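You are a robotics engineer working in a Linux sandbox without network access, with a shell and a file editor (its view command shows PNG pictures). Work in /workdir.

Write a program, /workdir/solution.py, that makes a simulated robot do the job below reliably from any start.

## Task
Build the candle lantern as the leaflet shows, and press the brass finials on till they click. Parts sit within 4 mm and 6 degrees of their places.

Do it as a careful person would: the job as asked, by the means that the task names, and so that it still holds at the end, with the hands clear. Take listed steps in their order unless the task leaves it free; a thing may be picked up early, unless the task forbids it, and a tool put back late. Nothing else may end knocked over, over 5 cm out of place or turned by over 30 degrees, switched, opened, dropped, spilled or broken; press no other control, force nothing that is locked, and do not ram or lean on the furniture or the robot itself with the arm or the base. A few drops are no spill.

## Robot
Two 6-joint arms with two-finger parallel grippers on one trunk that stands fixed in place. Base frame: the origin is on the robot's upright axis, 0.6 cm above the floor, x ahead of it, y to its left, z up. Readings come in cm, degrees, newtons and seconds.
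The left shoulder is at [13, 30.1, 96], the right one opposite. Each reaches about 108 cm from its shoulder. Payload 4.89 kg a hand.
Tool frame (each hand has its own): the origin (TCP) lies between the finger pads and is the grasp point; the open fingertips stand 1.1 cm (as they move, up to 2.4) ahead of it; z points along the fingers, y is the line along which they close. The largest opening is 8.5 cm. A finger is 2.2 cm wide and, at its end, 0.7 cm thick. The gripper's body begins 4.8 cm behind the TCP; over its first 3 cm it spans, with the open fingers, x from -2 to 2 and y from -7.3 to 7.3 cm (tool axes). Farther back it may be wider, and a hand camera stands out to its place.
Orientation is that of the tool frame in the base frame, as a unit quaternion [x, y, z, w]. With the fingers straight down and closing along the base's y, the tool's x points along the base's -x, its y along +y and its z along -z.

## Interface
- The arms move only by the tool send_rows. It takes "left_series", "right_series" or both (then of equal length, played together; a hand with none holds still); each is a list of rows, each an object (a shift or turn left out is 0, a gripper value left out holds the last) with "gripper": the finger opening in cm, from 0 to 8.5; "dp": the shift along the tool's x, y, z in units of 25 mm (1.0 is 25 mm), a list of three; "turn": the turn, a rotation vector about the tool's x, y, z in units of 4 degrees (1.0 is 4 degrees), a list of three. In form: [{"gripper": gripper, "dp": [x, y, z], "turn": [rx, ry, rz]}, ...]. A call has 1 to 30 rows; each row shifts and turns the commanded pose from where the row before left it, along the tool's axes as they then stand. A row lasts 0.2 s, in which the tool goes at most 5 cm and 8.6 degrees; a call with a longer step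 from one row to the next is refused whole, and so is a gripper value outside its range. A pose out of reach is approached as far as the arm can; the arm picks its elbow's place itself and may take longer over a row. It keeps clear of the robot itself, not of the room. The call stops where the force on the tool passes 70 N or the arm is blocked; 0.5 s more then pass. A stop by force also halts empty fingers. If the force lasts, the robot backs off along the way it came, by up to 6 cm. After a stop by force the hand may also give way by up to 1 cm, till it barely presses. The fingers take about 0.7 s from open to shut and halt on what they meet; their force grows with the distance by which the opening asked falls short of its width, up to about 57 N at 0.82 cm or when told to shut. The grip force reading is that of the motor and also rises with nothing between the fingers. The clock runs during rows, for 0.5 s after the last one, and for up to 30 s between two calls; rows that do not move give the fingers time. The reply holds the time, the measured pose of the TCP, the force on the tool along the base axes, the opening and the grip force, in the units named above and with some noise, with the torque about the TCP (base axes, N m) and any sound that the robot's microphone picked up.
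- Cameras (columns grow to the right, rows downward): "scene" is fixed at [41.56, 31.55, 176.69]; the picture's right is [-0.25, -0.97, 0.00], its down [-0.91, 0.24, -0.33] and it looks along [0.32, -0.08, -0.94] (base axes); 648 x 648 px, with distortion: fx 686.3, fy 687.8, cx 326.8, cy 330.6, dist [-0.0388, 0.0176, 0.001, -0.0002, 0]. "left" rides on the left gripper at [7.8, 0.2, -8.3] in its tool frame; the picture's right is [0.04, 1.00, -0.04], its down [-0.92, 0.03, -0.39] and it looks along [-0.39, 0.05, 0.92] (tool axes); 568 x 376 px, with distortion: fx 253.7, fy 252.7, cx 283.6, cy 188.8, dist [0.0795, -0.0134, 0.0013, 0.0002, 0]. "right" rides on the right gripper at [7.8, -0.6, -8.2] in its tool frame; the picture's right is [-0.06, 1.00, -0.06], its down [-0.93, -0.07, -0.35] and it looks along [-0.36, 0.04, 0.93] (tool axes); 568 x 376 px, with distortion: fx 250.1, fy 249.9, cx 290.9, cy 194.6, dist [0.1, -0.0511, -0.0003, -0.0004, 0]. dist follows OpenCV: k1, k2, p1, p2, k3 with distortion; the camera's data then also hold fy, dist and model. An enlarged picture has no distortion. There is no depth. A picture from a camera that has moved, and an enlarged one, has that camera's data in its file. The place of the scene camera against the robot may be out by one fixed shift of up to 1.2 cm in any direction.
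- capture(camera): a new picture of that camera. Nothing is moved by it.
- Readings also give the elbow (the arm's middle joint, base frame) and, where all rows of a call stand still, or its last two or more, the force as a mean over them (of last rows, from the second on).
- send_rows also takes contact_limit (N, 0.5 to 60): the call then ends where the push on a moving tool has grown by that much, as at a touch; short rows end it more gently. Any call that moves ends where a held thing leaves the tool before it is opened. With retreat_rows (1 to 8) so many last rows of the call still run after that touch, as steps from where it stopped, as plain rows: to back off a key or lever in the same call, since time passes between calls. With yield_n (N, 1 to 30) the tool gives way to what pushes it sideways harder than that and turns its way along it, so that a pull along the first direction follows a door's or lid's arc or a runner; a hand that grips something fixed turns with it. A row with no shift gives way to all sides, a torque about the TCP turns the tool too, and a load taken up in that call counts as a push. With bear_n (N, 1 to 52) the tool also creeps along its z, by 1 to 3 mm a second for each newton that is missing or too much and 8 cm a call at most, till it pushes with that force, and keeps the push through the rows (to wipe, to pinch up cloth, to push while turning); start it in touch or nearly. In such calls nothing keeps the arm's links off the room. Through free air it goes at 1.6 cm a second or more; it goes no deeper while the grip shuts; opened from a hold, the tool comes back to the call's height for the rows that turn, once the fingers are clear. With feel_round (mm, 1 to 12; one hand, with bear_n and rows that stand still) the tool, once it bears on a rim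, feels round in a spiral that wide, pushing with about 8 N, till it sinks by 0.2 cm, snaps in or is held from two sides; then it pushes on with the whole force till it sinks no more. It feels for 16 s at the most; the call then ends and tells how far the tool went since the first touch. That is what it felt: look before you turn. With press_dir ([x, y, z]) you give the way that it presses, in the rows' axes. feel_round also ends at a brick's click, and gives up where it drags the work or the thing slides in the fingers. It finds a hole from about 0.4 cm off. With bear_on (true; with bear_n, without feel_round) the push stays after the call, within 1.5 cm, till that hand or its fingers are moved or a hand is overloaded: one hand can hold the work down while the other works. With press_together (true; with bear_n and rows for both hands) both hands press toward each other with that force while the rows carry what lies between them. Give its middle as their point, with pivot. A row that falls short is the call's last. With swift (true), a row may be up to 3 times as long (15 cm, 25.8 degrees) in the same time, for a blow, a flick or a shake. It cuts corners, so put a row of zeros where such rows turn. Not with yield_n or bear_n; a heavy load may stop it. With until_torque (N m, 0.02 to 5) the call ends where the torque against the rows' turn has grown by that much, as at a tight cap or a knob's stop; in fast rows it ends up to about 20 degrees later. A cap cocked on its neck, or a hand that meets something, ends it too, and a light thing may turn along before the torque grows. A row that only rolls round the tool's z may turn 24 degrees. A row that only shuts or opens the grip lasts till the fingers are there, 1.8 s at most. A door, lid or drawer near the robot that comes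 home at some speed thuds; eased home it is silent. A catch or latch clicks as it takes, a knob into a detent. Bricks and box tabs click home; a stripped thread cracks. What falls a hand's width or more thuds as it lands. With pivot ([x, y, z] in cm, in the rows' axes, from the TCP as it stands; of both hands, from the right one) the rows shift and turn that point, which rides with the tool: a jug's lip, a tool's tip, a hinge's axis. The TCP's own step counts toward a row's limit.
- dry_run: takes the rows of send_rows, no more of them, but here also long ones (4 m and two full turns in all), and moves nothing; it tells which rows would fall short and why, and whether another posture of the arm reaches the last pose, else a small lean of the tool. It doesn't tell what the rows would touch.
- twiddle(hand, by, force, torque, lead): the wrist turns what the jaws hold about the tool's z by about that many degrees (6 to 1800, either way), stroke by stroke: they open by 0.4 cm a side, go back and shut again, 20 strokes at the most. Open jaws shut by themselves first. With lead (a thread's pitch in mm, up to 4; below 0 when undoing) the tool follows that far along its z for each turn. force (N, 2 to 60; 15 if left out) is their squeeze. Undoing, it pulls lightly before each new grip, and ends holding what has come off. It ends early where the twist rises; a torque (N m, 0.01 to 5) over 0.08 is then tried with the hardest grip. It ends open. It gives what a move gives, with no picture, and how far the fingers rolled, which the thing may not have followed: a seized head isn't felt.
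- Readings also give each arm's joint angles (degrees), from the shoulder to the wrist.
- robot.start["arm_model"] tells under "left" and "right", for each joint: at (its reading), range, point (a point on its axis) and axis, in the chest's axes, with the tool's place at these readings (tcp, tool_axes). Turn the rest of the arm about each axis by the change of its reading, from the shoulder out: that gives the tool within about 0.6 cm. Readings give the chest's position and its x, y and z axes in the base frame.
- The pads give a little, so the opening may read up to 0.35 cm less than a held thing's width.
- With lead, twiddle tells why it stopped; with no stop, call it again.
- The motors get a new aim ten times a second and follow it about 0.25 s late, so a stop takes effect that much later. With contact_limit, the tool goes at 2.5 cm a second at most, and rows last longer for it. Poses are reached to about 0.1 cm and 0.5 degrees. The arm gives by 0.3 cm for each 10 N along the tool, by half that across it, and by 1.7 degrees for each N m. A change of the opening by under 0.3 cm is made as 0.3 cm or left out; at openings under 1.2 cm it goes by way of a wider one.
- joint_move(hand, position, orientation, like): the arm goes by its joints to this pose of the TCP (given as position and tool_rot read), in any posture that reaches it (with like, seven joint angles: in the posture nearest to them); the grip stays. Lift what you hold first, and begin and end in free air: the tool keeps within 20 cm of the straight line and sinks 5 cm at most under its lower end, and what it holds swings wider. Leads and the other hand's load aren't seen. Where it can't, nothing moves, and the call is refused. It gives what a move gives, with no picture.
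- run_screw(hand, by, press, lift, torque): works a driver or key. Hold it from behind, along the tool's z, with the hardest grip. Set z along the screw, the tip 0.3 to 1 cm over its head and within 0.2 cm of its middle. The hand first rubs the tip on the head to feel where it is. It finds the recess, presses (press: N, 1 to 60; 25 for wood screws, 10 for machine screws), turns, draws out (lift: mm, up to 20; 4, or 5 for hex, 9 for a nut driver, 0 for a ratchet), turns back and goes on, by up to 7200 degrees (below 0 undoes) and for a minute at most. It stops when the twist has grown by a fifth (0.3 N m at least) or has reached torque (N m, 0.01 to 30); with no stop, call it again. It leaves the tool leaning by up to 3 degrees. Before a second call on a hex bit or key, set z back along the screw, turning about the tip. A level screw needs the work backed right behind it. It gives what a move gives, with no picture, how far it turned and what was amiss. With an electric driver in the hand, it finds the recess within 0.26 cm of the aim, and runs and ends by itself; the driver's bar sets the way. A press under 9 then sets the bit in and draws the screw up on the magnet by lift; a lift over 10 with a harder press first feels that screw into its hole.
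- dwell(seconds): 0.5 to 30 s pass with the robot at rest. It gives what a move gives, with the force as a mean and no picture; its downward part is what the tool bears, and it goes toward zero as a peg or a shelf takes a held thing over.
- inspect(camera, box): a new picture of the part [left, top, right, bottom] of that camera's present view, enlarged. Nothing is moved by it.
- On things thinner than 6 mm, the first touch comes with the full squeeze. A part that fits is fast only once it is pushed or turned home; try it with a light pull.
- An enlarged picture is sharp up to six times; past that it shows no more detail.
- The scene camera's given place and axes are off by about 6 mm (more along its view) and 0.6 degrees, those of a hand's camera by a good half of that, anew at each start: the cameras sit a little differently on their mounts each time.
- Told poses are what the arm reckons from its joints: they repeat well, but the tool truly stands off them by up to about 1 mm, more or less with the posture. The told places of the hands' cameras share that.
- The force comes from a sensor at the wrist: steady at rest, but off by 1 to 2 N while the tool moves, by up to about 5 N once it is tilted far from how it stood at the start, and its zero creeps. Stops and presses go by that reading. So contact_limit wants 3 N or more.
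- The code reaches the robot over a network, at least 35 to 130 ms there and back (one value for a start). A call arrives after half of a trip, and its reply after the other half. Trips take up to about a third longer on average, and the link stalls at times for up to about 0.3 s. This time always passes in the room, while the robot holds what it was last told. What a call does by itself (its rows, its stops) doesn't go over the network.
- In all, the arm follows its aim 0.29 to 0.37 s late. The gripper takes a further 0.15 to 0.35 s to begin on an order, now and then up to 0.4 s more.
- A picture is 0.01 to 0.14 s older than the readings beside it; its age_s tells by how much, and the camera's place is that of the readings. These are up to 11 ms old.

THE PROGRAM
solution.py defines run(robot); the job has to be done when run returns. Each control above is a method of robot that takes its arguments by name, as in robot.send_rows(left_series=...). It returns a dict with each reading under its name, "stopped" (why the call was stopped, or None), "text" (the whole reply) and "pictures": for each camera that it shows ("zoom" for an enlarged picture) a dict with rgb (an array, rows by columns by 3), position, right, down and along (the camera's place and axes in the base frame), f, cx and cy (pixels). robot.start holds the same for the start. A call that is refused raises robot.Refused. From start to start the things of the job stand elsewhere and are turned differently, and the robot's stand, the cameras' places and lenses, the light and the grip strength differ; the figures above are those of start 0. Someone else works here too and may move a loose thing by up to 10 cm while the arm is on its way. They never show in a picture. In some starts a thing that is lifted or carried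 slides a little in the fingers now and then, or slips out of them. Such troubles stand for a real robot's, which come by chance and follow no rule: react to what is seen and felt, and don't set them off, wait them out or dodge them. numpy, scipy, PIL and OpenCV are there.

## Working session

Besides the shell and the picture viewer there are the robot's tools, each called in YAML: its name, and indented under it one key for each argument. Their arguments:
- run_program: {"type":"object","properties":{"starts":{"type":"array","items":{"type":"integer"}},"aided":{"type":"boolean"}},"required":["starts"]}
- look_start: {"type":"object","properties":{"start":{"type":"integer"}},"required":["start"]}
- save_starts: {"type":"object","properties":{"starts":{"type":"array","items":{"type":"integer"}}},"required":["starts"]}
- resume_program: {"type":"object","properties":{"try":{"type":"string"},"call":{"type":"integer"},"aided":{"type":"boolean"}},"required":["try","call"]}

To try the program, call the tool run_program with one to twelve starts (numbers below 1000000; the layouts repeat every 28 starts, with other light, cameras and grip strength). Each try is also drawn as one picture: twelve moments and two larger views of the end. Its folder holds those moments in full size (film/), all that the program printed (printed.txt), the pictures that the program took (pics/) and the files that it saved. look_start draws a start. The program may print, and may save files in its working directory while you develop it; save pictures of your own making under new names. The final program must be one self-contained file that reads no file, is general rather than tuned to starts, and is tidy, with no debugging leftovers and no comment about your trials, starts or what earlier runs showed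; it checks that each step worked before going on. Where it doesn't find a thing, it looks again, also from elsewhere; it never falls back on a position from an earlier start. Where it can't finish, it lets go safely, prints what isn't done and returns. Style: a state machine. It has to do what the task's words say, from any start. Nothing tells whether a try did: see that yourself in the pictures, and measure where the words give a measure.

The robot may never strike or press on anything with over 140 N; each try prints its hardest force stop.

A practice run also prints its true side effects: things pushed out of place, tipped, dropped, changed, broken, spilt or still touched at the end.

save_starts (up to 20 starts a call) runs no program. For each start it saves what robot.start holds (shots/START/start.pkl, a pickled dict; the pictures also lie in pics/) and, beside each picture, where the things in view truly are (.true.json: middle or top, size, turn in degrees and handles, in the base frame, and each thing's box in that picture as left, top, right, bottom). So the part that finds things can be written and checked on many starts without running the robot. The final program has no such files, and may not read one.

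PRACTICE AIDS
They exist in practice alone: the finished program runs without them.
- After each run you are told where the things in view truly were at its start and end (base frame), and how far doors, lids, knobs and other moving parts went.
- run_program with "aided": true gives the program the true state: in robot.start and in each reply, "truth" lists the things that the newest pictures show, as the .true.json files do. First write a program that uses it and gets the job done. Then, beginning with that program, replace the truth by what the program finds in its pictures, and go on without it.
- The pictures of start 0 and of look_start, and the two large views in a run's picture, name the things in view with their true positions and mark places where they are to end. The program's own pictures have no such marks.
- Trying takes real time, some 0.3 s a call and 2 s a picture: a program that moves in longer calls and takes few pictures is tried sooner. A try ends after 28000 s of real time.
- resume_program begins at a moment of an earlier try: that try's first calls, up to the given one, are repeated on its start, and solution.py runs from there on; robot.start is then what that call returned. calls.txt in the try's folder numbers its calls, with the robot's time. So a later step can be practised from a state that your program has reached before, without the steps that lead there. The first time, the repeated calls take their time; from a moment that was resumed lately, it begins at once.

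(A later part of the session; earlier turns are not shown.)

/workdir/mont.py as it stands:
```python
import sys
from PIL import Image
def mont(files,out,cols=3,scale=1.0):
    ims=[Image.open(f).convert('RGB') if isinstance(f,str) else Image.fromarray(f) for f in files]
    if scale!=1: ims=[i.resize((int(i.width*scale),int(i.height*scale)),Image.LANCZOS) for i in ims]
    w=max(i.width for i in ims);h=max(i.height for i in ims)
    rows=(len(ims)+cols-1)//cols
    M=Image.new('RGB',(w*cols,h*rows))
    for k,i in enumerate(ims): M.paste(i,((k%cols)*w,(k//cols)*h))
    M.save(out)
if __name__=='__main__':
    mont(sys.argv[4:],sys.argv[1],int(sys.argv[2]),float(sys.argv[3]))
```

```bash
cd /workdir && cat src/30_fit.py
```

```text
# ---------------------------------------------------------------- fitting shapes to pictures

# Mean and spread of log red/green, log blue/green and log brightness, all taken against the mat's.
PALETTE = dict(mat=((0.0, 0.0, -0.18), (0.022, 0.035, 0.28)), desk=((0.32, -0.22, -0.42), (0.06, 0.1, 0.25)),
               teal=((-0.92, 0.16, -0.72), (0.3, 0.08, 0.4)), red=((0.82, -0.1, -0.95), (0.17, 0.25, 0.4)),
               wood=((0.215, -0.07, -0.6), (0.045, 0.065, 0.3)), grey=((-0.05, 0.09, -0.05), (0.025, 0.03, 0.3)),
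               wax=((-0.04, -0.03, 0.22), (0.04, 0.05, 0.17)), brass=((0.19, -0.6, -0.35), (0.07, 0.15, 0.3)),
               pine=((0.06, -0.19, -0.25), (0.03, 0.05, 0.3)), black=((-0.06, 0.12, -1.2), (0.05, 0.06, 0.3)),
               other=((0.0, 0.0, -0.7), (0.7, 0.7, 1.5)))
COLOURS = list(PALETTE)


def tints(rgb):
    log = np.log(np.asarray(rgb, np.float32) + 6)
    return np.stack([log[..., 0] - log[..., 1], log[..., 2] - log[..., 1], log.mean(-1)], -1)


class View:
    """An enlarged picture with the pose of its camera (x right, y down, z along the view)."""

    def __init__(self, picture, camera, correction, mat_tint=None):
        self.rgb, self.camera = np.ascontiguousarray(picture["rgb"], np.uint8), camera
        self.f, self.centre = picture["f"], np.array([picture["cx"], picture["cy"]])
        self.told = camera_pose(picture)
        self.T = self.told @ correction
        self.mat_tint = mat_tint
        self.screens = []

    def colours(self):
        """For each colour of the palette, how likely each pixel is to show it."""
        smooth = cv2.GaussianBlur(self.rgb.astype(np.float32), (0, 0), 0.7)
        tint = tints(smooth) - self.mat_tint
        mat = (abs(tint) < (0.015, 0.02, 0.45)).all(-1)
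        if mat.mean() > 0.04:
            tint[..., 2] -= np.percentile(tint[mat, 2], 60)
        grain = (2.0 / (smooth[..., 1] + 6)) ** 2
        odds = np.array([-0.5 * sum((tint[..., k] - mean[k]) ** 2 / (spread[k] ** 2 + grain)
                                    + np.log(spread[k] ** 2 + grain) for k in range(3))
                         for mean, spread in PALETTE.values()], np.float32)
        odds = np.exp(0.7 * (odds - odds.max(0)))
        return dict(zip(COLOURS, odds / odds.sum(0)))

    def slopes(self):
        """Colour gradients along the columns and rows, relative to the local brightness."""
        smooth = cv2.GaussianBlur(self.rgb.astype(np.float32), (0, 0), 0.9)
        level = cv2.GaussianBlur(smooth.mean(2), (0, 0), 5)[..., None] + 25
        return [cv2.Scharr(smooth, cv2.CV_32F, a, 1 - a) / (32 * level) for a in (1, 0)]

    def project(self, points):
        p = (points - self.T[:3, 3]) @ self.T[:3, :3]
        return p[..., :2] / np.maximum(p[..., 2:], 0.1) * self.f + self.centre

    def shows(self, pixels, border=3):
        return ((pixels > border) & (pixels < np.array(self.rgb.shape[1::-1]) - 1 - border)).all(-1)

    def hidden(self, points, things, own=None):
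        """Which points lie behind the robot or one of the things."""
        eye, hidden = self.T[:3, 3], np.zeros(len(points), bool)
        rays = unit(points - eye)
        for thing in list(things) + self.screens:
            to = thing.middle - eye
            rows = ~hidden & (to @ to - (rays @ to) ** 2 < (thing.solid.radius + 0.5) ** 2)
            if rows.any():
                back = inv(thing.T)
                hidden[rows] = thing.solid.hides(apply(back, points[rows]), apply(back, eye),
                                                 -0.012 if thing is own else thing.fuzz - 0.012)
        return hidden

    def draw(self, thing):
        """Yields, for each piece of a thing, its window in the picture, its depth there and its colour."""
        back, size = inv(thing.T) @ self.T, self.rgb.shape[1::-1]
        for k, corners in enumerate(thing.solid.corners):
            pixels = self.project(apply(thing.T, corners))
            (left, top), (right, bottom) = np.clip([pixels.min(0), pixels.max(0) + 2], 0, size).astype(int)
            if left < right and top < bottom:
                v, u = np.mgrid[top:bottom, left:right]
                rays = np.dstack([u - self.centre[0], v - self.centre[1], np.full(u.shape, self.f)]) / self.f
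                enter, leave = thing.solid.crossing(k, back[:3, 3], rays @ back[:3, :3].T)
                yield np.s_[top:bottom, left:right], np.where(enter < leave, enter, np.inf), thing.solid.colours[k]

    def screened(self):
        """The pixels that may show the robot."""
        mask = np.zeros(self.rgb.shape[:2], np.uint8)
        for thing in self.screens:
            for corners in thing.solid.corners:
                pixels = self.project(apply(thing.T, corners)).clip(-1e4, 1e4)
                if ((apply(thing.T, corners) - self.T[:3, 3]) @ self.T[:3, 2]).max() > 1:
                    cv2.fillConvexPoly(mask, cv2.convexHull(pixels.astype(np.int32)), 1)
        return cv2.dilate(mask, np.ones((11, 11))) > 0


def camera_pose(picture):
    u, _, vt = np.linalg.svd(np.column_stack([picture["right"], picture["down"], picture["along"]]))
    return pose(picture["position"], u @ vt)


def sample(image, pixels, outside=0.0, how=cv2.INTER_LINEAR):
    pixels = pixels.astype(np.float32)
    return cv2.remap(image, pixels[..., 0], pixels[..., 1], how, borderValue=(outside,) * 4)


class Play:
    """The freedom of things or views that move as one: shifts and turns of so much in a given frame."""

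    def __init__(self, members, shift, turn, frame=None):
        self.members = members
        self.sigma = np.r_[np.broadcast_to(shift, 3), np.radians(np.broadcast_to(turn, 3))]
        self.pivots = [np.eye(4) if frame is None else inv(m.T) @ frame for m in members]
        self.used = np.zeros(6)

    def slope(self, trace):
        """How each edge sample of a trace moves for one sigma of each freedom."""
        total = np.zeros((len(trace.points), 6))
        for member, pivot in zip(self.members, self.pivots):
            if member is trace.thing or member is trace.view:
                F = member.T @ pivot
                pull = trace.pull @ F[:3, :3] * (1 if member is trace.thing else -1)
                total += np.hstack([pull, np.cross(apply(inv(F), trace.points), pull)])
        return total * self.sigma

    def move(self, step):
        self.used += step
        step = step * self.sigma
        for member, pivot in zip(self.members, self.pivots):
            member.T = member.T @ pivot @ pose(step[:3], from_rotvec(np.degrees(step[3:]))) @ inv(pivot)


class Growth:
    """The freedom of a thing to be larger or smaller."""

    def __init__(self, thing, sigma):
        self.thing, self.sigma, self.used = thing, sigma, np.zeros(1)
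        self.factor = 1.0

    def slope(self, trace):
        arms = trace.points - self.thing.T[:3, 3]
        return (trace.pull * arms).sum(1, keepdims=True) * self.sigma * (trace.thing is self.thing)

    def move(self, step):
        self.factor = 1 + step[0] * self.sigma


class Trace:
    """The visible edges of a thing in one view, and the picture's edges that lie near them."""

    STEPS = 30

    def __init__(self, thing, view, scenery, reach, most=300):
        self.thing, self.view = thing, view
        rows = thing.solid.edges
        rays = unit(apply(inv(thing.T), view.T[:3, 3]) - rows[:, :3])
        one, two = (rays * rows[:, 6:9]).sum(1), (rays * rows[:, 9:12]).sum(1)
        crease = (rows[:, 12] > 0) & (np.minimum(one, two) > 0.12)
        rows = rows[((one * two < 0) | crease) & (abs((rays * rows[:, 3:6]).sum(1)) < 0.985)]
        rows = rows[np.linspace(0, len(rows) - 1, min(len(rows), 2 * most)).astype(int)]
        points, outline = apply(thing.T, rows[:, :3]), len(rows)
        keep = np.flatnonzero(view.shows(view.project(points), 4))
        keep = keep[~view.hidden(points[keep], [thing] + [t for t in scenery if t is not thing], thing)]
        self.share = len(keep) / max(outline, 1)
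        keep = keep[np.linspace(0, len(keep) - 1, min(len(keep), most)).astype(int)]
        self.points = points[keep]
        if len(keep):
            self.search(rows[keep, 3:6] @ thing.T[:3, :3].T, reach)

    def search(self, directions, reach):
        view = self.view
        pixels = view.project(self.points)
        along = unit(view.project(self.points + 0.01 * directions) - pixels)
        across = along[:, ::-1] * (1, -1)
        self.pixel = (self.points - view.T[:3, 3]) @ view.T[:3, 2] / view.f
        self.pull = np.column_stack([across, -(across * (pixels - view.centre)).sum(1) / view.f]) @ view.T[:3, :3].T
        self.reach = max(reach, 4 * float(self.pixel.mean()))
        self.offsets = np.linspace(-self.reach, self.reach, 2 * self.STEPS + 1)
        grid = pixels[:, None] + (self.offsets / self.pixel[:, None])[..., None] * across[:, None]
        gx, gy = (sum(sample(image, grid + k * along[:, None]) for k in (-2, 0, 2)) / 3 for image in view.slopes)
        profile = (np.linalg.norm(gx * across[:, None, :1] + gy * across[:, None, 1:], axis=2)
                   - 0.7 * np.linalg.norm(gx * along[:, None, :1] + gy * along[:, None, 1:], axis=2))
        before, here, after = profile[:, :-2], profile[:, 1:-1], profile[:, 2:]
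        window = 2 * round(3.5 * self.pixel.mean() / self.reach * self.STEPS) + 1
        echo = 0.25 * ndimage.maximum_filter1d(here, window, axis=1)
        peaks = np.where((here >= before) & (here > after) & (here > np.maximum(echo, 0.006)), here, 0)
        nudge = (before - after) / np.minimum(2 * (before - 2 * here + after), -1e-9)
        best = np.argsort(-peaks, axis=1)[:, :5]
        self.found = self.offsets[best + 1] + np.take_along_axis(nudge, best, 1).clip(-1, 1) * self.reach / self.STEPS
        strength = np.take_along_axis(peaks, best, 1)
        self.strength = strength / (strength + 0.04)

    def match(self, moved, width):
        """For each sample, moved by so much, the likeliest edge's offset and how well it fits."""
        width = np.maximum(width, 0.9 * self.pixel)[:, None]
        score = self.strength * np.exp(-0.5 * ((self.found - moved[:, None]) / width) ** 2)
        best = score.argmax(1)[:, None]
        return np.take_along_axis(self.found, best, 1)[:, 0], np.take_along_axis(score, best, 1)[:, 0]

    def score(self, moved, width):
        """The summed fit of the samples for each column of offsets."""
        width = max(width, float(self.pixel.mean()))
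        table = (self.strength[:, None] * np.exp(-0.5 * ((self.found[:, None] - self.offsets[:, None]) / width) ** 2)).max(2)
        table[:, [0, -1]] = 0
        index = np.rint(moved / self.reach * self.STEPS + self.STEPS).clip(0, 2 * self.STEPS).astype(int)
        return np.take_along_axis(table, index, 1).sum(0)


def traces_of(pairs, scenery, reach):
    traces = [Trace(thing, view, scenery, reach) for thing, view in pairs]
    return [t for t in traces if len(t.points) >= 6]


def fit(pairs, plays, scenery, reaches=(0.6, 0.25, 0.15)):
    """Moves things and views within their play till the things' edges lie on those of the pictures.

    pairs are (thing, view). Reaches of 0.4 cm and more begin with a random search.
    """
    random = np.random.default_rng(0)
    for reach in reaches:
        traces = traces_of(pairs, scenery, reach)
        if not traces:
            return
        slopes = [np.hstack([play.slope(t) for play in plays]) for t in traces]
        used = np.concatenate([play.used for play in plays])
        step = np.zeros(len(used))
        if reach >= 0.4:
            effect = sum(J.T @ J for J in slopes) / sum(len(J) for J in slopes)
            spread = np.linalg.cholesky(np.linalg.inv(np.eye(len(used)) + effect / (0.35 * reach) ** 2))
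            elite = step[:, None]
            for size in (1.0, 0.6, 0.35, 0.2, 0.1):
                tries = elite[:, random.integers(elite.shape[1], size=500)]
                tries = np.hstack([elite, tries + size * spread @ random.normal(size=tries.shape)])
                score = sum(t.score(J @ tries, reach * (0.07 + 0.12 * size)) for t, J in zip(traces, slopes))
                elite = tries[:, np.argsort(0.5 * ((tries + used[:, None]) ** 2).sum(0) - score)[:16]]
            step = elite[:, 0]
        for width in np.geomspace(min(reach / 2.5, max(0.1, reach / 8)), 0.035, 6):
            H, g = np.eye(len(used)), -used
            for t, J in zip(traces, slopes):
                offset, weight = t.match(J @ step, width)
                weight = weight / (0.04 ** 2 + t.pixel ** 2)
                H, g = H + J.T @ (J * weight[:, None]), g + J.T @ (weight * offset)
            step = np.linalg.solve(H, g)
        for play, part in zip(plays, np.split(step, np.cumsum([len(p.used) for p in plays])[:-1])):
            play.move(part)


def edge_support(thing, views, scenery):
    """The share of the thing's visible edges that the pictures show, and how many samples are visible."""
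    traces = traces_of([(thing, view) for view in views], scenery, 0.2)
    scores = np.concatenate([t.match(np.zeros(len(t.points)), 0.05)[1] for t in traces] + [[]])
    return float(np.minimum(scores / 0.4, 1).sum() / max(len(scores), 1)), len(scores)
```

```bash
cd /workdir && cat src/60_survey.py
```

```text
# ---------------------------------------------------------------- finding the parts

# A way to rest: the turn about y, the range of the tilt about x, the range of the lowest point's height.
Rest = collections.namedtuple("Rest", "turn tilts lifts")
UPRIGHT, LYING = Rest(0, (0, 0), (0, 0)), Rest(0, (90, 90), (0, 0))
SLAT_RESTS = [UPRIGHT, Rest(0, (35, 90), (0, 2.2)), Rest(0, (0, 40), (0, 1)), Rest(90, (0, 0), (0, 0))]
RESTS = dict(base=[UPRIGHT], rack=[UPRIGHT], teal=SLAT_RESTS, red=SLAT_RESTS,
             top=[Rest(0, (0, 0), (0, 1)), Rest(0, (-25, 25), (0, 1)), Rest(0, (-140, 140), (0, 0))],
             candle=[UPRIGHT, LYING, Rest(0, (0, 90), (0, 3.2))],
             post=[Rest(0, (0, 0), (0.3, 0.5)), LYING, UPRIGHT, Rest(0, (30, 130), (0, 2.5))],
             finial=[Rest(0, (83, 90), (0, 0)), UPRIGHT, Rest(0, (60, 120), (0, 2.5))])
SEARCH_ORDER = (("base",), ("top",), ("candle",), ("post",), ("rack",), SLATS, ("finial",))

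# Where to search, in the mat's frame: the ranges of x and y, and the height of the ground.
GROUNDS = (((-23, 10), (-37, 37), 0.0), ((-26, 24), (-54, 54), -MAT_THICKNESS))

# For each colour of the parts: what speaks for or against it, and the widest patch that the parts can make.
LIKES = dict(wood=(dict(wood=1, desk=0.4, mat=-1), 24), wax=(dict(wax=1, pine=0.3, mat=-0.3, desk=-1), 8),
             grey=(dict(grey=1, wax=0.5, mat=-0.3, pine=-0.8, desk=-1), 5.5), pine=(dict(pine=1, mat=-1, desk=-1), 16),
             teal=(dict(teal=1, mat=-1, desk=-1), 11), red=(dict(red=1, mat=-1, desk=-1), 11),
             brass=(dict(brass=1, pine=0.1, desk=-0.2, mat=-1), 5))


def spins(axis, degrees):
    return Rotation.from_rotvec(np.outer(degrees, axis), degrees=True).as_matrix()


def liking(view, colour, ground):
    """From 1 where a pixel shows a part's colour down to -1 where it shows the bare ground."""
    if colour not in LIKES:
        return np.ones(view.rgb.shape[:2], np.float32)
    weights, widest = LIKES[colour]
    value = sum(weights.get(name, -0.25) * share for name, share in view.colours.items())
    radius = widest / 2 * view.f * max(-view.T[2, 2], 0.3) / max(view.T[2, 3] - ground - 8, 5)
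    patches = (cv2.blur(view.colours[colour], (5, 5)) > 0.4).astype(np.uint8)
    cores = cv2.distanceTransform(patches, cv2.DIST_L2, 3) > radius
    wide = cv2.distanceTransform((~cores).astype(np.uint8), cv2.DIST_L2, 3) < 1.3 * radius
    return np.where(wide, np.minimum(value, 0), value)


class Survey:
    """Explains the colours in several views by things, and searches for further things in what is left."""

    def __init__(self, cell, views, known):
        self.cell, self.views = cell, views
        self.liking = functools.cache(lambda view, colour: liking(view, colour, cell.table))
        self.begin(known)

    def begin(self, known):
        self.known = []
        self.depths = [np.where(view.screened, 0, 1e3).astype(np.float32) for view in self.views]
        self.claims = [np.zeros_like(depth) for depth in self.depths]
        for thing in known:
            self.claim(thing)

    def claim(self, thing):
        self.known.append(thing)
        for view, depths, claims in zip(self.views, self.depths, self.claims):
            for window, depth, colour in view.draw(thing):
                front = depth < depths[window]
                depths[window][front] = depth[front]
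                claims[window][front] = self.liking(view, colour)[window][front].clip(0, 1)

    def complete(self, wanted):
        """Finds as many as it can of the wanted kinds, trying their usual rests first."""
        given, found = list(self.known), []
        for choice, ground, kinds in itertools.product(range(len(SLAT_RESTS)), GROUNDS, SEARCH_ORDER):
            shunned = []
            while len(shunned) < 4 and choice < len(RESTS[kinds[0]]):
                missing = collections.Counter(wanted) - collections.Counter(t.kind for t in found)
                guesses = self.guess([k for k in missing.elements() if k in kinds], choice, ground, shunned)
                if not guesses:
                    break
                for thing in guesses:
                    self.settle(thing)
                for thing in guesses:
                    (found if self.confirms(thing) else shunned).append(thing)
                self.begin(given + found)
        return found

    def guess(self, kinds, choice, ground, shunned):
        """Claims the things of these kinds that the colours suggest."""
        guesses = []
        while kinds:
            kind = max(kinds, key=kinds.count)
            thing = self.search(kind, RESTS[kind][choice], ground, shunned)
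            if thing is None or self.colour_support(thing) < 0.2:
                kinds = [k for k in kinds if k != kind]
            else:
                kinds.remove(kind)
                guesses.append(thing)
                self.claim(thing)
        return guesses

    def search(self, kind, rest, ground, shunned):
        """The thing of this kind, resting in this way, that explains most of what is left; or None."""
        solid, random = self.cell.kit.solids[kind], self.cell.random
        colour, rest = solid.colours[0], rest._replace(lifts=np.add(rest.lifts, ground[2]))
        gains = [self.liking(view, colour) - claims for view, claims in zip(self.views, self.claims)]
        for (view, gain), thing in itertools.product(zip(self.views, gains), shunned):
            for window, depth, _ in view.draw(thing):
                gain[window][np.isfinite(depth) & (gain[window] > 0)] *= 0.8
        skin = random.permutation(solid.skin[solid.skin_colour == colour] - np.r_[solid.centre, 0, 0, 0])
        corners = solid.vertices[ConvexHull(solid.vertices).vertices] - solid.centre
        tallest = max(np.ptp(corners @ (rot(EX, tilt) @ rot(EY, rest.turn))[2]) for tilt in rest.tilts)
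        seeds = self.seeds(gains, np.array([*ground[:2], rest.lifts + (0, tallest)]))
        if len(seeds) < 5:
            return None

        def poses(tries):
            R = spins(EZ, tries[:, 2]) @ spins(EX, tries[:, 3]) @ rot(EY, rest.turn)
            return R, np.column_stack([tries[:, :2], self.cell.table + tries[:, 4] - (R[:, 2] @ corners.T).min(1)])

        low, high = np.array([(-1e3, 1e3), (-1e3, 1e3), (-1e3, 1e3), rest.tilts, rest.lifts]).T
        tries = random.uniform(low, high, (2000, 5))
        spots = np.einsum("nij,nj->ni", poses(tries)[0], random.choice(skin, len(tries))[:, :3])
        tries[:, :2] = (random.choice(seeds, len(tries)) - 0.7 * spots)[:, :2]
        strides = np.array([1, 1, 60 / solid.radius, 25, 0.7])
        for size in np.geomspace(0.9, 0.05, 16):
            gain, _ = self.totals(gains, *poses(tries), skin[:round(36 / size ** 0.6)])
            elite = tries[np.argsort(-gain)[:round(6 + 40 * size)]]
            steps = random.normal(size=(220, 5)) * strides * size * random.choice([0.3, 1], (220, 5))
            better, worse = elite[np.sort(random.integers(len(elite), size=(2, 80)), 0)]
            steps[:80] = 0.2 * steps[:80] + better - worse
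            steps[:, 2] += 180 * (random.random(220) < 0.08)
            tries = np.vstack([elite, random.choice(elite, 220) + steps]).clip(low, high)
        (R,), (p,) = poses(tries[:1])
        return Thing(solid, pose(p - R @ solid.centre, R), kind, rest=rest)

    def seeds(self, gains, space):
        """Points within a space over the mat that show unexplained colour from most sides."""
        points = []
        for view, gain, depths in zip(self.views, gains, self.depths):
            pixels = self.cell.random.permutation(np.argwhere((gain > 0.5) & (depths > 0)))[:2500, ::-1]
            rays = np.column_stack([pixels - view.centre, np.full(len(pixels), view.f)]) @ view.T[:3, :3].T
            drop = self.cell.table + self.cell.random.uniform(*space[2], len(rays)) - view.T[2, 3]
            points.append(view.T[:3, 3] + rays * (drop / rays[:, 2])[:, None])
        points = np.vstack(points)
        local = apply(inv(self.cell.mat), points)
        points = points[((local >= space[:, 0]) & (local <= space[:, 1])).all(1)][:30000]
        if not len(points):
            return points
        votes = sum(sample(gain * (depths > 0), view.project(points)[None])[0]
                    for view, gain, depths in zip(self.views, gains, self.depths))
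        return points[votes >= min(np.percentile(votes, 75), 0.6 * votes.max())]

    def totals(self, maps, R, p, skin):
        """For poses R, p of some skin samples: the maps summed over what is seen of them, and that area."""
        total, area = np.zeros(len(p)), np.zeros(len(p))
        R, skin = R.astype(np.float32).transpose(0, 2, 1), skin.astype(np.float32)
        points, normals = skin[:, :3] @ R + p[:, None].astype(np.float32), skin[:, 3:] @ R
        for view, depths, values in zip(self.views, self.depths, maps):
            T = view.T.astype(np.float32)
            rows = view.shows(view.project(p), -150)
            if rows.any():
                rays = points[rows] - T[:3, 3]
                local = rays @ T[:3, :3]
                pixels = local[..., :2] / local[..., 2:].clip(0.1) * view.f + view.centre.astype(np.float32)
                weight = (-np.einsum("nkd,nkd->nk", rays, normals[rows]) / np.linalg.norm(rays[:, :1], axis=2)).clip(0)
                weight *= local[..., 2] < sample(depths, pixels, how=cv2.INTER_NEAREST) + 0.1
                total[rows] += (weight * sample(values, pixels)).sum(1)
                area[rows] += weight.sum(1)
        return total / len(skin), area / len(skin)

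    def colour_support(self, thing):
        """The share of what is seen of an unclaimed thing that has its colour and is not explained otherwise."""
        colour = thing.solid.colours[0]
        skin = thing.solid.skin[thing.solid.skin_colour == colour] - np.r_[thing.solid.centre, 0, 0, 0]
        gains = [self.liking(view, colour) - claims for view, claims in zip(self.views, self.claims)]
        gain, area = self.totals(gains, thing.T[None, :3, :3], thing.middle[None], skin)
        return float(gain[0] / (area[0] + 0.01))

    def lookalikes(self, thing):
        """The poses of a thing that its colour alone does not tell apart."""
        R, solid = thing.T[:3, :3], thing.solid
        if thing.kind == "finial":
            turns = [np.eye(3)] + [rot(EZ, heading(R[:, 2]) + yaw) @ rot(EX, 87) for yaw in range(90, 450, 45)]
        elif thing.kind in SLATS and np.ptp(thing.rest.tilts):
            turns = [R @ rot(EX, tilt) for tilt in (0, 12, -12, 24, -24)]
        else:
            yaws = dict(top=(0, 90), rack=(0, 90), post=(0, 30, 60) if R[2, 2] > 0.9 else (0, 180))
            turns = [rot(EZ, yaw) @ R for yaw in yaws.get(thing.kind, (0,))]
        for R in turns:
            T = pose(thing.middle - R @ solid.centre, R)
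            lift = apply(T, solid.vertices)[:, 2].min() - self.cell.table
            yield shifted(T, (np.clip(lift, *thing.rest.lifts) - lift) * EZ)

    def settle(self, thing):
        """Fits a roughly placed thing by its edges, as far as its way of resting allows."""
        views = [view for view in self.views if view.shows(view.project(thing.middle), -20)]
        others, results = [t for t in self.known if t is not thing], []
        reach = min(0.3 + 0.1 * thing.solid.radius, 1.0)
        for T in self.lookalikes(thing):
            trial = thing.at(T)
            fit([(trial, view) for view in views], [resting_play(trial)], others, (reach, 0.4, 0.2))
            support, count = edge_support(trial, views, others)
            results.append((support * count / (count + 10), trial.T))
        thing.T = max(results, key=lambda result: result[0])[1]

    def confirms(self, thing):
        """Whether a thing has the right edges and colour. Only then it stays claimed."""
        self.begin([t for t in self.known if t is not thing])
        support, count = edge_support(thing, self.views, self.known)
        thing.dbg = (round(support, 2), count, round(self.colour_support(thing), 2))  #DEV
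        if support < 0.62 or count < 25 or self.colour_support(thing) < 0.2:
            REJ.append((thing.kind, thing.dbg))  #DEV
            return False
        self.claim(thing)
        return True

    def adjust(self, things, cameras):
        """Brings the views of these cameras into line with all the things that were found, and fits those anew."""
        groups = [group for group in ([view for view in self.views if view.camera == c] for c in cameras) if group]
        plays = [resting_play(thing) for thing in things] + [Play(group, 0.15, 0.3) for group in groups]
        fit(list(itertools.product(things + [self.cell.base], self.views)), plays, self.known, (0.35, 0.25))
        for thing in things:
            self.settle(thing)
        self.begin(list(self.known))


REJ = []  #DEV
def resting_play(thing):
    tilt = min(0.4 + np.ptp(thing.rest.tilts) / 4, 6)
    rise = min(0.04 + np.ptp(thing.rest.lifts) / 4, 0.4)
    return Play([thing], (0.5, 0.5, rise), (tilt, tilt, 12), pose(thing.middle))


class Field:
    """Distances to whatever the views show of some evidence, in a grid over the mat.

    A cell counts as filled if it stands on filled cells, shows the evidence, and no view sees through it.
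    """

    def __init__(self, survey, evidence, space, step, least):
        self.back, self.corner, self.step = inv(survey.cell.mat), np.array(space)[:, 0], step
        grid = np.stack(np.meshgrid(*(np.arange(a, b, step) for a, b in space), indexing="ij"), -1)
        points = apply(survey.cell.mat, grid).reshape(len(grid), -1, 3)
        shown, clear = np.zeros((2,) + points.shape[:2], int)
        for view, depths, mask in zip(survey.views, survey.depths, evidence):
            pixels, depth = view.project(points), (points - view.T[:3, 3]) @ view.T[:3, 2]
            seen = (depth > 3) & (depth < sample(cv2.erode(depths, np.ones((5, 5))), pixels, how=cv2.INTER_NEAREST))
            shown += seen & (sample(mask, pixels) > 0)
            clear += seen & (sample(cv2.dilate(mask, np.ones((3, 3))), pixels) == 0)
        filled = ((shown > 0) & (3 * clear <= shown)).reshape(grid.shape[:3])
        filled = ndimage.binary_opening(filled, np.ones((least, least, 1)))
        unseen = (shown + clear == 0).reshape(filled.shape)
        self.filled = filled & np.logical_and.accumulate(filled | unseen, axis=2)
        self.filled = np.logical_or.accumulate(self.filled[..., ::-1], axis=2)[..., ::-1]
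        spare = np.pad(self.filled, ((0, 0), (0, 0), (0, 12)))
        self.distances = ndimage.distance_transform_edt(~spare, step) - step / 2 if spare.any() else spare + 9.0

    def distance(self, points):
        cells = (apply(self.back, points) - self.corner) / self.step
        cells[:, 2] = cells[:, 2].clip(0)
        return ndimage.map_coordinates(self.distances, cells.T, order=1, cval=9.0)


def map_surroundings(survey):
    """Fields for the small pine holders on the mat and for other things that stand near it."""
    holders, clutter = [], []
    for view, depths, claims in zip(survey.views, survey.depths, survey.claims):
        shown, bare = view.colours, cv2.erode(depths, np.ones((5, 5))) > 999
        size = view.f * max(-view.T[2, 2], 0.3) / (view.T[2, 3] - survey.cell.table)
        for masks, mask, least in ((holders, bare & (shown["pine"] + shown["brass"] > 0.5), 0.25),
                                   (clutter, shown["mat"] + shown["desk"] + shown["wood"] + shown["pine"] < 0.4, 1.6)):
            disc = cv2.getStructuringElement(cv2.MORPH_ELLIPSE, (round(least * size) | 1,) * 2)
            mask = cv2.morphologyEx((mask & (claims < 0.3)).astype(np.uint8), cv2.MORPH_OPEN, disc)
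            masks.append(cv2.morphologyEx(mask, cv2.MORPH_CLOSE, disc))
    return [Field(survey, holders, ((-23, 10), (-37, 37), (0.3, 1.4)), 0.2, 1),
            Field(survey, clutter, ((-22, 30), (-66, 66), (0.6, 30)), 0.8, 3)]


def measure_mat(survey):
    """The ranges of x and y over which the views show the mat's colour."""
    grid = np.stack(np.meshgrid(np.arange(-36, 24, 0.5), np.arange(-56, 56, 0.5), [0], indexing="ij"), -1)[:, :, 0]
    points = apply(survey.cell.mat, grid)
    votes = sum(sample((2 * view.colours["mat"] - 1) * (depths > 999), view.project(points))
                for view, depths in zip(survey.views, survey.depths))
    mat = ndimage.binary_opening(votes > 0.2, np.ones((2, 2)))
    patches, _ = ndimage.label(ndimage.binary_closing(mat, np.ones((1, 23))))
    cells = grid[mat & (patches == np.bincount(patches[patches > 0]).argmax())]
    return np.percentile(cells[:, :2], (0.4, 99.6), axis=0).T


# ---------------------------------------------------------------- the leaflet

LEAFLET_SIZE, LEAFLET_LEAN = (42.0, 29.7), 31.6
TIER_PANELS = (((10.5, 19.5), (18.0, 25.0)), ((-19.5, -10.5), (9.0, 16.0)))  # steps 4 and 5, across and up the sheet


def find_leaflet(cell, views):
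    """The sheet that leans behind the mat; x runs along its lower edge, y up its face. None if it is not seen."""
    width, height = LEAFLET_SIZE
    sheet = Solid([(block((-width / 2, width / 2), (0, height), (-0.2, 0)), "")], spacing=0.8)
    R, results = rot(EZ, -90) @ rot(EX, 90 - LEAFLET_LEAN), []
    for x, y in itertools.product((12, 16), (-4, 0, 4)):
        leaflet = Thing(sheet, cell.mat @ pose((x, y, 0.1), R), "leaflet")
        play = Play([leaflet], (2, 2, 0.15), (0, 0.7, 1), pose(leaflet.T[:3, 3], cell.mat[:3, :3]))
        fit([(leaflet, view) for view in views], [play], cell.built, (4, 1.5, 0.6, 0.3))
        support, count = edge_support(leaflet, views, cell.built)
        results.append((support * count / (count + 40), leaflet))
    support, leaflet = max(results, key=lambda result: result[0])
    return leaflet if support > 0.45 else None


def read_tiers(leaflet, views):
    """The colours of the lower and the upper tier, from the slats that steps 4 and 5 add. None if unclear."""
    leads = []
    for across, up in TIER_PANELS:
        grid = np.stack(np.meshgrid(np.arange(*across, 0.1), np.arange(*up, 0.1), [0]), -1)[:, :, 0]
        total = 0.0
        for view in views:
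            redness = tints(view.rgb)[..., 0] - view.mat_tint[0]
            marks = ((redness < -0.45) * 1.0 - (redness > 0.45)) * ~view.screened
            total += sample(marks.astype(np.float32), view.project(apply(leaflet.T, grid))).mean()
        leads.append(total)
    print("tiers", np.round(leads, 3))  #DEV
    if leads[0] * leads[1] >= 0 or abs(leads[0] - leads[1]) < 0.04:
        return None
    return ("teal", "red") if leads[0] > 0 else ("red", "teal")
```

```bash
cd /workdir && cat tmp/lg.sh; ls runs | tail -5; tail -n 90 runs/012_start0/log.txt | cut -c1-220 | head -70
```

```text
# usage: lg.sh start [from to] [grep -v pattern]
d=$(ls -d /workdir/runs/*_start$1 | tail -1)
awk -v a=${2:-0} -v b=${3:-99999} '$1>=a && $1<=b' $d/log.txt | grep -Ev "${4:-cpu}" | sed 's/, /,/g; s/\.0\([],]\)/\1/g; s/contact_limit/cl/; s/  */ /g' | cut -c1-220
010_start16
010_start17
010_start57
011_start0
012_start0
266 488 PUT cpu 59
267 490    > left 2  [88.62, 22.57, 93.02] w 1.95 F [-1.3, 0.8, 0.9] 
268 492    > left 3 {'contact_limit': 6.0} [88.62, 22.58, 91.77] w 1.95 F [-1.7, 0.8, 1.4] 
268 492 put [-0.01, -0.05, -0.03] [0.06, 0.29]
269 493    > left 1  [88.62, 22.58, 91.77] w 3.72 F [-1.4, 0.5, 1.4] 
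270 495    > left 3  [87.9, 23.83, 93.69] w 3.72 F [-1.2, 1.0, 1.0] 
270 495 CHECK cpu 59
272 495   lantern 0.88 0.89 pads [0.98, 198.0] [0.77, 171.0] [0.05, -0.05, -0.16, 0.01] [-0.01, -0.03, -0.03, -0.0]
272 495   refit finial 0.25 [0.96, 71.0] [1.0, 38.0] [0.02, 0.0, 0.19, 0.31, -0.37, -0.0]
272 495 PRESS cpu 60
272 495 presser left 0.0 [5.0, 57.0, 35.0, 92.0, 90.0, -9.0]
273 500    > left 15  [89.34, 21.27, 94.57] w 0.0 F [0.0, 0.2, 0.5] 
274 501    > left 2  [89.35, 21.27, 94.57] w 0.0 F [-0.1, 0.3, 0.7] 
275 503    > left 8 {'contact_limit': 6.0} [89.34, 21.26, 93.35] w 0.0 F [-0.2, 0.1, 1.7] {'stopped': "stopped in row 8 (left hand): TOUCH; the commanded pose now lies on the row's line, as far along 
276 505    > left 4  [89.34, 21.25, 93.33] w 0.0 F [-0.2, 0.2, 5.8] 
276 505 press [-0.07, -0.13, 5.14] [-0.02, -0.03, -0.04] 
277 506    > left 4  [89.36, 21.24, 93.32] w 0.0 F [-0.4, 0.3, 9.3] 
277 506 press [-0.34, -0.02, 8.64] [0.0, -0.04, -0.05] 
278 508    > left 4  [89.38, 21.23, 93.31] w 0.0 F [-1.0, 0.4, 12.6] 
278 508 press [-0.84, 0.16, 11.95] [0.02, -0.05, -0.06] 
279 510    > left 4  [89.39, 21.24, 93.26] w 0.0 F [-1.3, 0.7, 15.5] {'heard': 'snap'}
279 510 press [-1.21, 0.46, 14.83] [0.03, -0.04, -0.11] 
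280 511    > left 4  [89.36, 21.26, 93.25] w 0.0 F [-0.7, 0.6, 18.6] 
280 511 press [-0.59, 0.33, 17.89] [0.0, -0.02, -0.12] 
281 513    > left 4  [89.4, 21.25, 93.25] w 0.0 F [-1.9, 0.6, 22.2] 
281 513 press [-1.75, 0.36, 21.54] [0.04, -0.03, -0.12] 
282 515    > left 4  [89.42, 21.25, 93.25] w 0.0 F [-2.1, 0.7, 27.0] 
282 515 press [-2.02, 0.42, 26.3] [0.06, -0.03, -0.12] 
283 516    > left 4  [89.39, 21.26, 93.24] w 0.0 F [-1.7, 0.6, 30.5] 
283 516 press [-1.55, 0.33, 29.82] [0.03, -0.02, -0.13] 
284 518    > left 4  [89.4, 21.26, 93.24] w 0.0 F [-1.8, 0.6, 33.9] 
284 518 SETBACK the left arm fell short by 2.1 cm and 1 degrees
284 518 RECOVER cpu 60
284 518 SURVEY cpu 60
285 522    > left 19  [80.43, 58.64, 96.33] w 8.53 F [-1.3, 0.9, 2.1] 
287 524    > left 5  [77.61, 45.07, 98.08] w 8.53 F [-1.4, 1.3, 2.0] 
289 527    > left 6  [74.25, 31.74, 97.73] w 8.53 F [-0.8, 1.7, 2.4] 
291 529    > left 5  [77.88, 17.32, 97.76] w 8.53 F [-0.8, 1.5, 2.3] 
293 533    > left 15  [56.29, 40.09, 108.53] w 8.53 F [-1.2, 0.3, 0.7] 
294 537    > right 18  [73.36, 3.56, 96.81] w 8.53 F [0.7, -0.4, -0.2] 
296 542    > right 19  [56.98, -7.56, 109.05] w 8.53 F [-0.8, -1.7, -1.5] 
299 542 stock 3 [] []
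299 542 PREPARE cpu 66
299 542 PLAN cpu 66
299 542 move left finial [38.68, 1.8] [50.0, 1.8] [-19.0, 33.0, 129.0, 185.0, 58.0, -52.0] [-9.0, 57.0, 47.0, 91.0, 41.0, 72.0] [1.7, 0.0, 2.37, -0.0, -130.0, -0.0]
299 542 PICK cpu 67
300 552    > left 11  [62.87, 35.1, 81.24] w 3.8 F [-2.0, 0.8, 0.7] 
301 552   refit finial 0.25 [0.99, 63.0] [-0.08, 0.03, 0.09, -0.03, 1.2, -0.0]
302 553    > left 1  [62.86, 35.1, 81.25] w 3.8 F [-1.6, 0.6, 0.2] 
303 555    > left 6 {'contact_limit': 6.0} [64.09, 34.13, 79.35] w 3.8 F [-1.9, 0.3, 0.7] 
304 556    > left 1  [64.09, 34.13, 79.35] w 1.95 F [-1.9, 0.4, 0.7] 
305 558    > left 3  [64.07, 34.12, 81.02] w 1.95 F [-1.5, -0.2, 0.3] 
305 558 CARRY cpu 67
306 565    > left 30  [89.36, 22.9, 94.36] w 1.95 F [-1.4, 1.4, 1.9] 
307 566    > left 1  [89.34, 22.9, 94.38] w 1.95 F [-1.5, 1.4, 1.8] 
309 566   lantern 0.84 0.87 pads [0.75, 152.0] [0.84, 150.0] [0.08, 0.02, -0.13, -0.01] [-0.04, 0.03, -0.02, -0.11]
309 566   refit finial 0.25 [0.95, 56.0] [0.95, 35.0] [-0.08, 0.08, -0.05, 0.36, -0.14, -0.0]
309 566 PUT cpu 68
310 568    > left 2  [89.57, 23.18, 93.27] w 1.95 F [-3.0, 0.9, 19.0] 
311 569    > left 3 {'contact_limit': 6.0} [89.63, 23.17, 93.29] w 1.95 F [-2.0, 0.9, 4.7] {'stopped': "stopped in row 3 (left hand): TOUCH; the commanded pose now lies on the row's line, as far along 
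312 571    > left 8 {'contact_limit': 15.0} [89.51, 23.16, 93.28] w 1.95 F [-1.4, 1.3, 3.9] {'stopped': "stopped in row 5 (left hand): TOUCH; the commanded pose now lies on the row's line, as far along 
312 571 put [-0.01, 0.06, 2.18] [2.18, 0.14]
313 572    > left 1  [89.52, 23.18, 93.25] w 1.95 F [-3.1, 2.0, 22.2] 
313 572 SETBACK the finial did not go in
313 572 RECOVER cpu 68
313 572 CARRY cpu 68
314 574    > left 4  [89.5, 23.09, 94.24] w 1.95 F [-1.6, 1.5, 1.5] 
316 574   lantern 0.86 0.87 pads [0.73, 150.0] [0.87, 149.0] [0.05, 0.02, -0.06, -0.01] [0.08, 0.01, -0.02, -0.0]
316 574   refit finial 0.25 [0.95, 58.0] [0.94, 35.0] [-0.03, -0.04, -0.0, 0.02, 0.32, -0.0]
316 574 PUT cpu 69
```

```bash
cd /workdir && grep -n heard runs/012_start0/log.txt | cut -c1-200; ls runs/012_start0; sed -n 1,12p runs/012_start0/calls.txt | cut -c1-300; grep -n -i "snap" runs/012_start0/calls.txt | cut -c1-600; cat dev.py
```

```text
375:279 510    > left 4  [89.39, 21.24, 93.26] w 0.0 F [-1.3, 0.7, 15.5] {'heard': 'snap'}
calls.txt
film
film.png
log.pkl
log.txt
pics
printed.txt
solution.py
1 0.2 s inspect
2 3.0 s send_rows
3 6.4 s send_rows
4 6.5 s inspect
5 6.7 s inspect
6 11.1 s send_rows
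7 11.2 s inspect
8 11.3 s inspect
9 14.3 s send_rows
10 14.4 s inspect
11 14.6 s inspect
12 19.3 s send_rows
import glob,pickle,sys,time,json,os
for _f in sorted(glob.glob('/workdir/src/*.py')): exec(compile(open(_f).read(),_f,'exec'))
from PIL import Image
from rect import hcat,vcat,loadpic
from mont import mont
np.set_printoptions(precision=3,suppress=True,linewidth=170)
def draw(view,things,scenery=(),k=1.5,text=''):
    im=cv2.resize(view.rgb,None,fx=k,fy=k,interpolation=cv2.INTER_CUBIC)
    for t in traces_of([(x,view) for x in things],list(scenery),0.2):
        s=t.match(np.zeros(len(t.points)),0.05)[1]
        for p,q in zip((view.project(t.points)+.5)*k-.5,s): cv2.circle(im,tuple(np.rint(p*16).astype(int)),14,(0,255,0) if q>.25 else (255,0,255),-1,cv2.LINE_AA,4)
    cv2.putText(im,text,(5,20),0,0.6,(255,255,0),2)
    return im
def show(T): return np.r_[T[:3,3],rotvec(T[:3,:3])].round(2)
from scipy.spatial import cKDTree
class Dims:
    "dev: free part sizes"
    def __init__(s,things,kind,names,scale):
        s.things,s.kind,s.names,s.scale=things,kind,names,scale;s.used=np.zeros(len(names));s.build()
    def solid(s):
        k=Kit.__new__(Kit);k.scale=s.scale
        for n,v in Kit.SIZES.items(): setattr(k,n,v*s.scale)
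        return k.slat(s.kind) if s.kind in('teal','red') else getattr(k,s.kind)()
    def build(s):
        so=s.solid()
        for t in s.things:t.solid=so
        s.alt=[]
        for n in s.names:
            Kit.SIZES[n]+=1e-5;s.alt.append(cKDTree(s.solid().edges[:,:3]));Kit.SIZES[n]-=1e-5
    def slope(s,tr):
        J=np.zeros((len(tr.points),len(s.names)))
        if any(tr.thing is t for t in s.things):
            x=apply(inv(tr.thing.T),tr.points);pl=tr.pull@tr.thing.T[:3,:3]
            for k,a in enumerate(s.alt):
                d,i=a.query(x);J[:,k]=np.where(d<1e-3,((a.data[i]-x)*pl).sum(1)/1e-5*0.2,0)
        return J
    def move(s,step):
        s.used+=step
        for n,d in zip(s.names,step):Kit.SIZES[n]+=d*0.2
        s.build()
    def __str__(s): return ', '.join(f'{n}={Kit.SIZES[n]:.3f}' for n in s.names)
def shotview(s,cam='scene'):
    p=dict(pickle.load(open(f'shots/{s}/start.pkl','rb'))['pictures'][cam])
    K=np.array([[p['f'],0,p['cx']],[0,p['fy'],p['cy']],[0,0,1]]);K2=K.copy();K2[1,1]=p['f']
    p['rgb']=cv2.undistort(p['rgb'],K,np.array(p['dist']),None,K2);return View(p,cam,np.eye(4))
class FakeRobot:
    class Refused(Exception): pass
    def __init__(s,start): s.start=start
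SURV=[0,1,2,3,4,5,6,7,8,37,10,11,12,13,14,15,16,17,57]
def survey_log(s):
    "-> cell (calibrated), {tag:[views]}"
    f=sorted(glob.glob(f'/workdir/runs/00[89]_start{s}/log.pkl')+glob.glob(f'/workdir/runs/010_start{s}/log.pkl'))[0]
    L=pickle.load(open(f,'rb'));cell=Cell(FakeRobot(L['start']));cell.kit=Kit(L['scale']);cell.corrections=L['corrections']
    set_base(cell,Thing(cell.kit.solids['base'],L['base'],'base'));V={}
    for tag,cam,png,f,c,told,st in L['views']:
        v=View(dict(rgb=cv2.imdecode(png,1),f=f,cx=c[0],cy=c[1],position=told[:3,3],right=told[:3,0],down=told[:3,1],along=told[:3,2]),cam,cell.corrections[cam])
        for n,a in cell.arms.items():
            a.at,a.joints,a.width=st[n];a.aim=a.at.copy();v.screens+=cell.body(a)[:1 if n==cam else None]
        V.setdefault(tag,[]).append(v)
    for v in [V['cal'][1],V['onlook'][0],V['onlook'][-1]]: learn_tint(cell,v)
    for vs in V.values():
        for v in vs: v.mat_tint=cell.mat_tints[v.camera]
    return cell,V
LC=np.array([(190,190,170),(120,60,20),(0,160,170),(220,0,0),(80,30,90),(130,170,255),(255,255,255),(255,190,0),(0,255,0),(0,0,0)],np.uint8)
def labels(v):
    im=LC[np.argmax(list(v.colours.values()),0)];im[v.screened]//=2;return im
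def truth(s): return json.load(open(f'/workdir/shots/{s}/pics/000_scene.true.json'))['things']
def found_cell(s):
    L=pickle.load(open(f'/workdir/tmp/cell{s}.pkl','rb'));cell=Cell(FakeRobot(L['start']));cell.kit=Kit(L['scale'])
    set_base(cell,Thing(cell.kit.solids['base'],L['base'],'base'))
    found,LT,tiers,F,m=pickle.load(open(f'/workdir/tmp/found{s}.pkl','rb'))
    th=[Thing(cell.kit.solids[k],T,k,rest=Rest(*r)) for k,T,r in found]
    cell.fixtures=[t for t in th if t.kind=='rack']+[Thing(Solid([(block((-21,21),(0,29.7),(-.2,0)),"")],spacing=.8),LT,'leaflet')]
    cell.loose=[t for t in th if t.kind!='rack']
    for d in F:
        f=Field.__new__(Field);f.__dict__=d;cell.fields.append(f)
    cell.ground=[slab(cell,(-27,70),(-120,120),(-40,-MAT_THICKNESS)),slab(cell,*m,(-2,0))]
    return cell,tiers
class Run:
    def __init__(s,name):
        s.dir=sorted(glob.glob(f'/workdir/runs/{name}' if isinstance(name,str) else f'/workdir/runs/*_start{name}'))[-1]
        s.L=pickle.load(open(s.dir+'/log.pkl','rb'));s.V={v[0]:v for v in s.L['views']};s.kit=Kit(s.L['scale'])
    def cell(s,n):
        L=s.L;cell=Cell(FakeRobot(L['start']));cell.kit=s.kit;cell.mat=L['mat'];cell.corrections=dict(L['corrections']);cell.mat_tints=L['tints']
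        cell.ground=[Thing(Solid([(g,'')],spacing=20),cell.mat) for g in L['ground']]
        for d in L['fields']:
            f=Field.__new__(Field);f.__dict__=d;cell.fields.append(f)
        v=s.V[max(k for k in s.V if k<=n)]
        sol=dict(s.kit.solids,leaflet=Solid([(block((-21,21),(0,29.7),(-.2,0)),"")],spacing=.8))
        cell.fixtures,cell.built,cell.loose=[[Thing(sol[k],T.copy(),k,rest=r and Rest(*r)) for k,T,r in g] for g in v[9]]
        for nm,a in cell.arms.items(): a.at,a.joints,a.width=v[8][nm];a.aim=a.at.copy()
        return cell
    def view(s,n):
        _,cam,png,f,c,told,T,tint,*_=s.V[n];cell=s.cell(n)
        v=View(dict(rgb=cv2.imdecode(png,1),f=f,cx=c[0],cy=c[1],position=told[:3,3],right=told[:3,0],down=told[:3,1],along=told[:3,2]),cam,inv(told)@T,s.L['tints'].get(cam))
        for nm,a in cell.arms.items(): v.screens+=cell.body(a)[:1 if nm==cam else None]
        return v
    def replay(s,n):
        "cell at view n whose look() hands out the logged views from n on"
        cell=s.cell(n);it=iter(sorted(k for k in s.V if k>=n));cell.seen=[]
        def look(cam,*a):
            v=next(v for v in map(s.view,it) if v.camera==cam);cell.seen.append(v);return v
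        cell.look=look;return cell
    def pics(s,ns,cols=3,k=1.0,over=True,out='/workdir/tmp/a.png'):
        ims=[]
        for n in ns:
            c=s.cell(n);v=s.view(n);im=draw(v,c.things() if over else [],c.things(),k*(1 if v.camera!='scene' else 376/648),f'{n} {v.camera}')
            ims.append(im)
        grid(ims,cols,out)
def grid(ims,cols,out='/workdir/tmp/a.png'):
    h,w=max(i.shape[0] for i in ims),max(i.shape[1] for i in ims)
    ims=[np.pad(i,((0,h-i.shape[0]),(0,w-i.shape[1]),(0,0))) for i in ims];ims+=[ims[0]*0]*(-len(ims)%cols)
    Image.fromarray(np.vstack([np.hstack(ims[i:i+cols]) for i in range(0,len(ims),cols)])).save(out)
```

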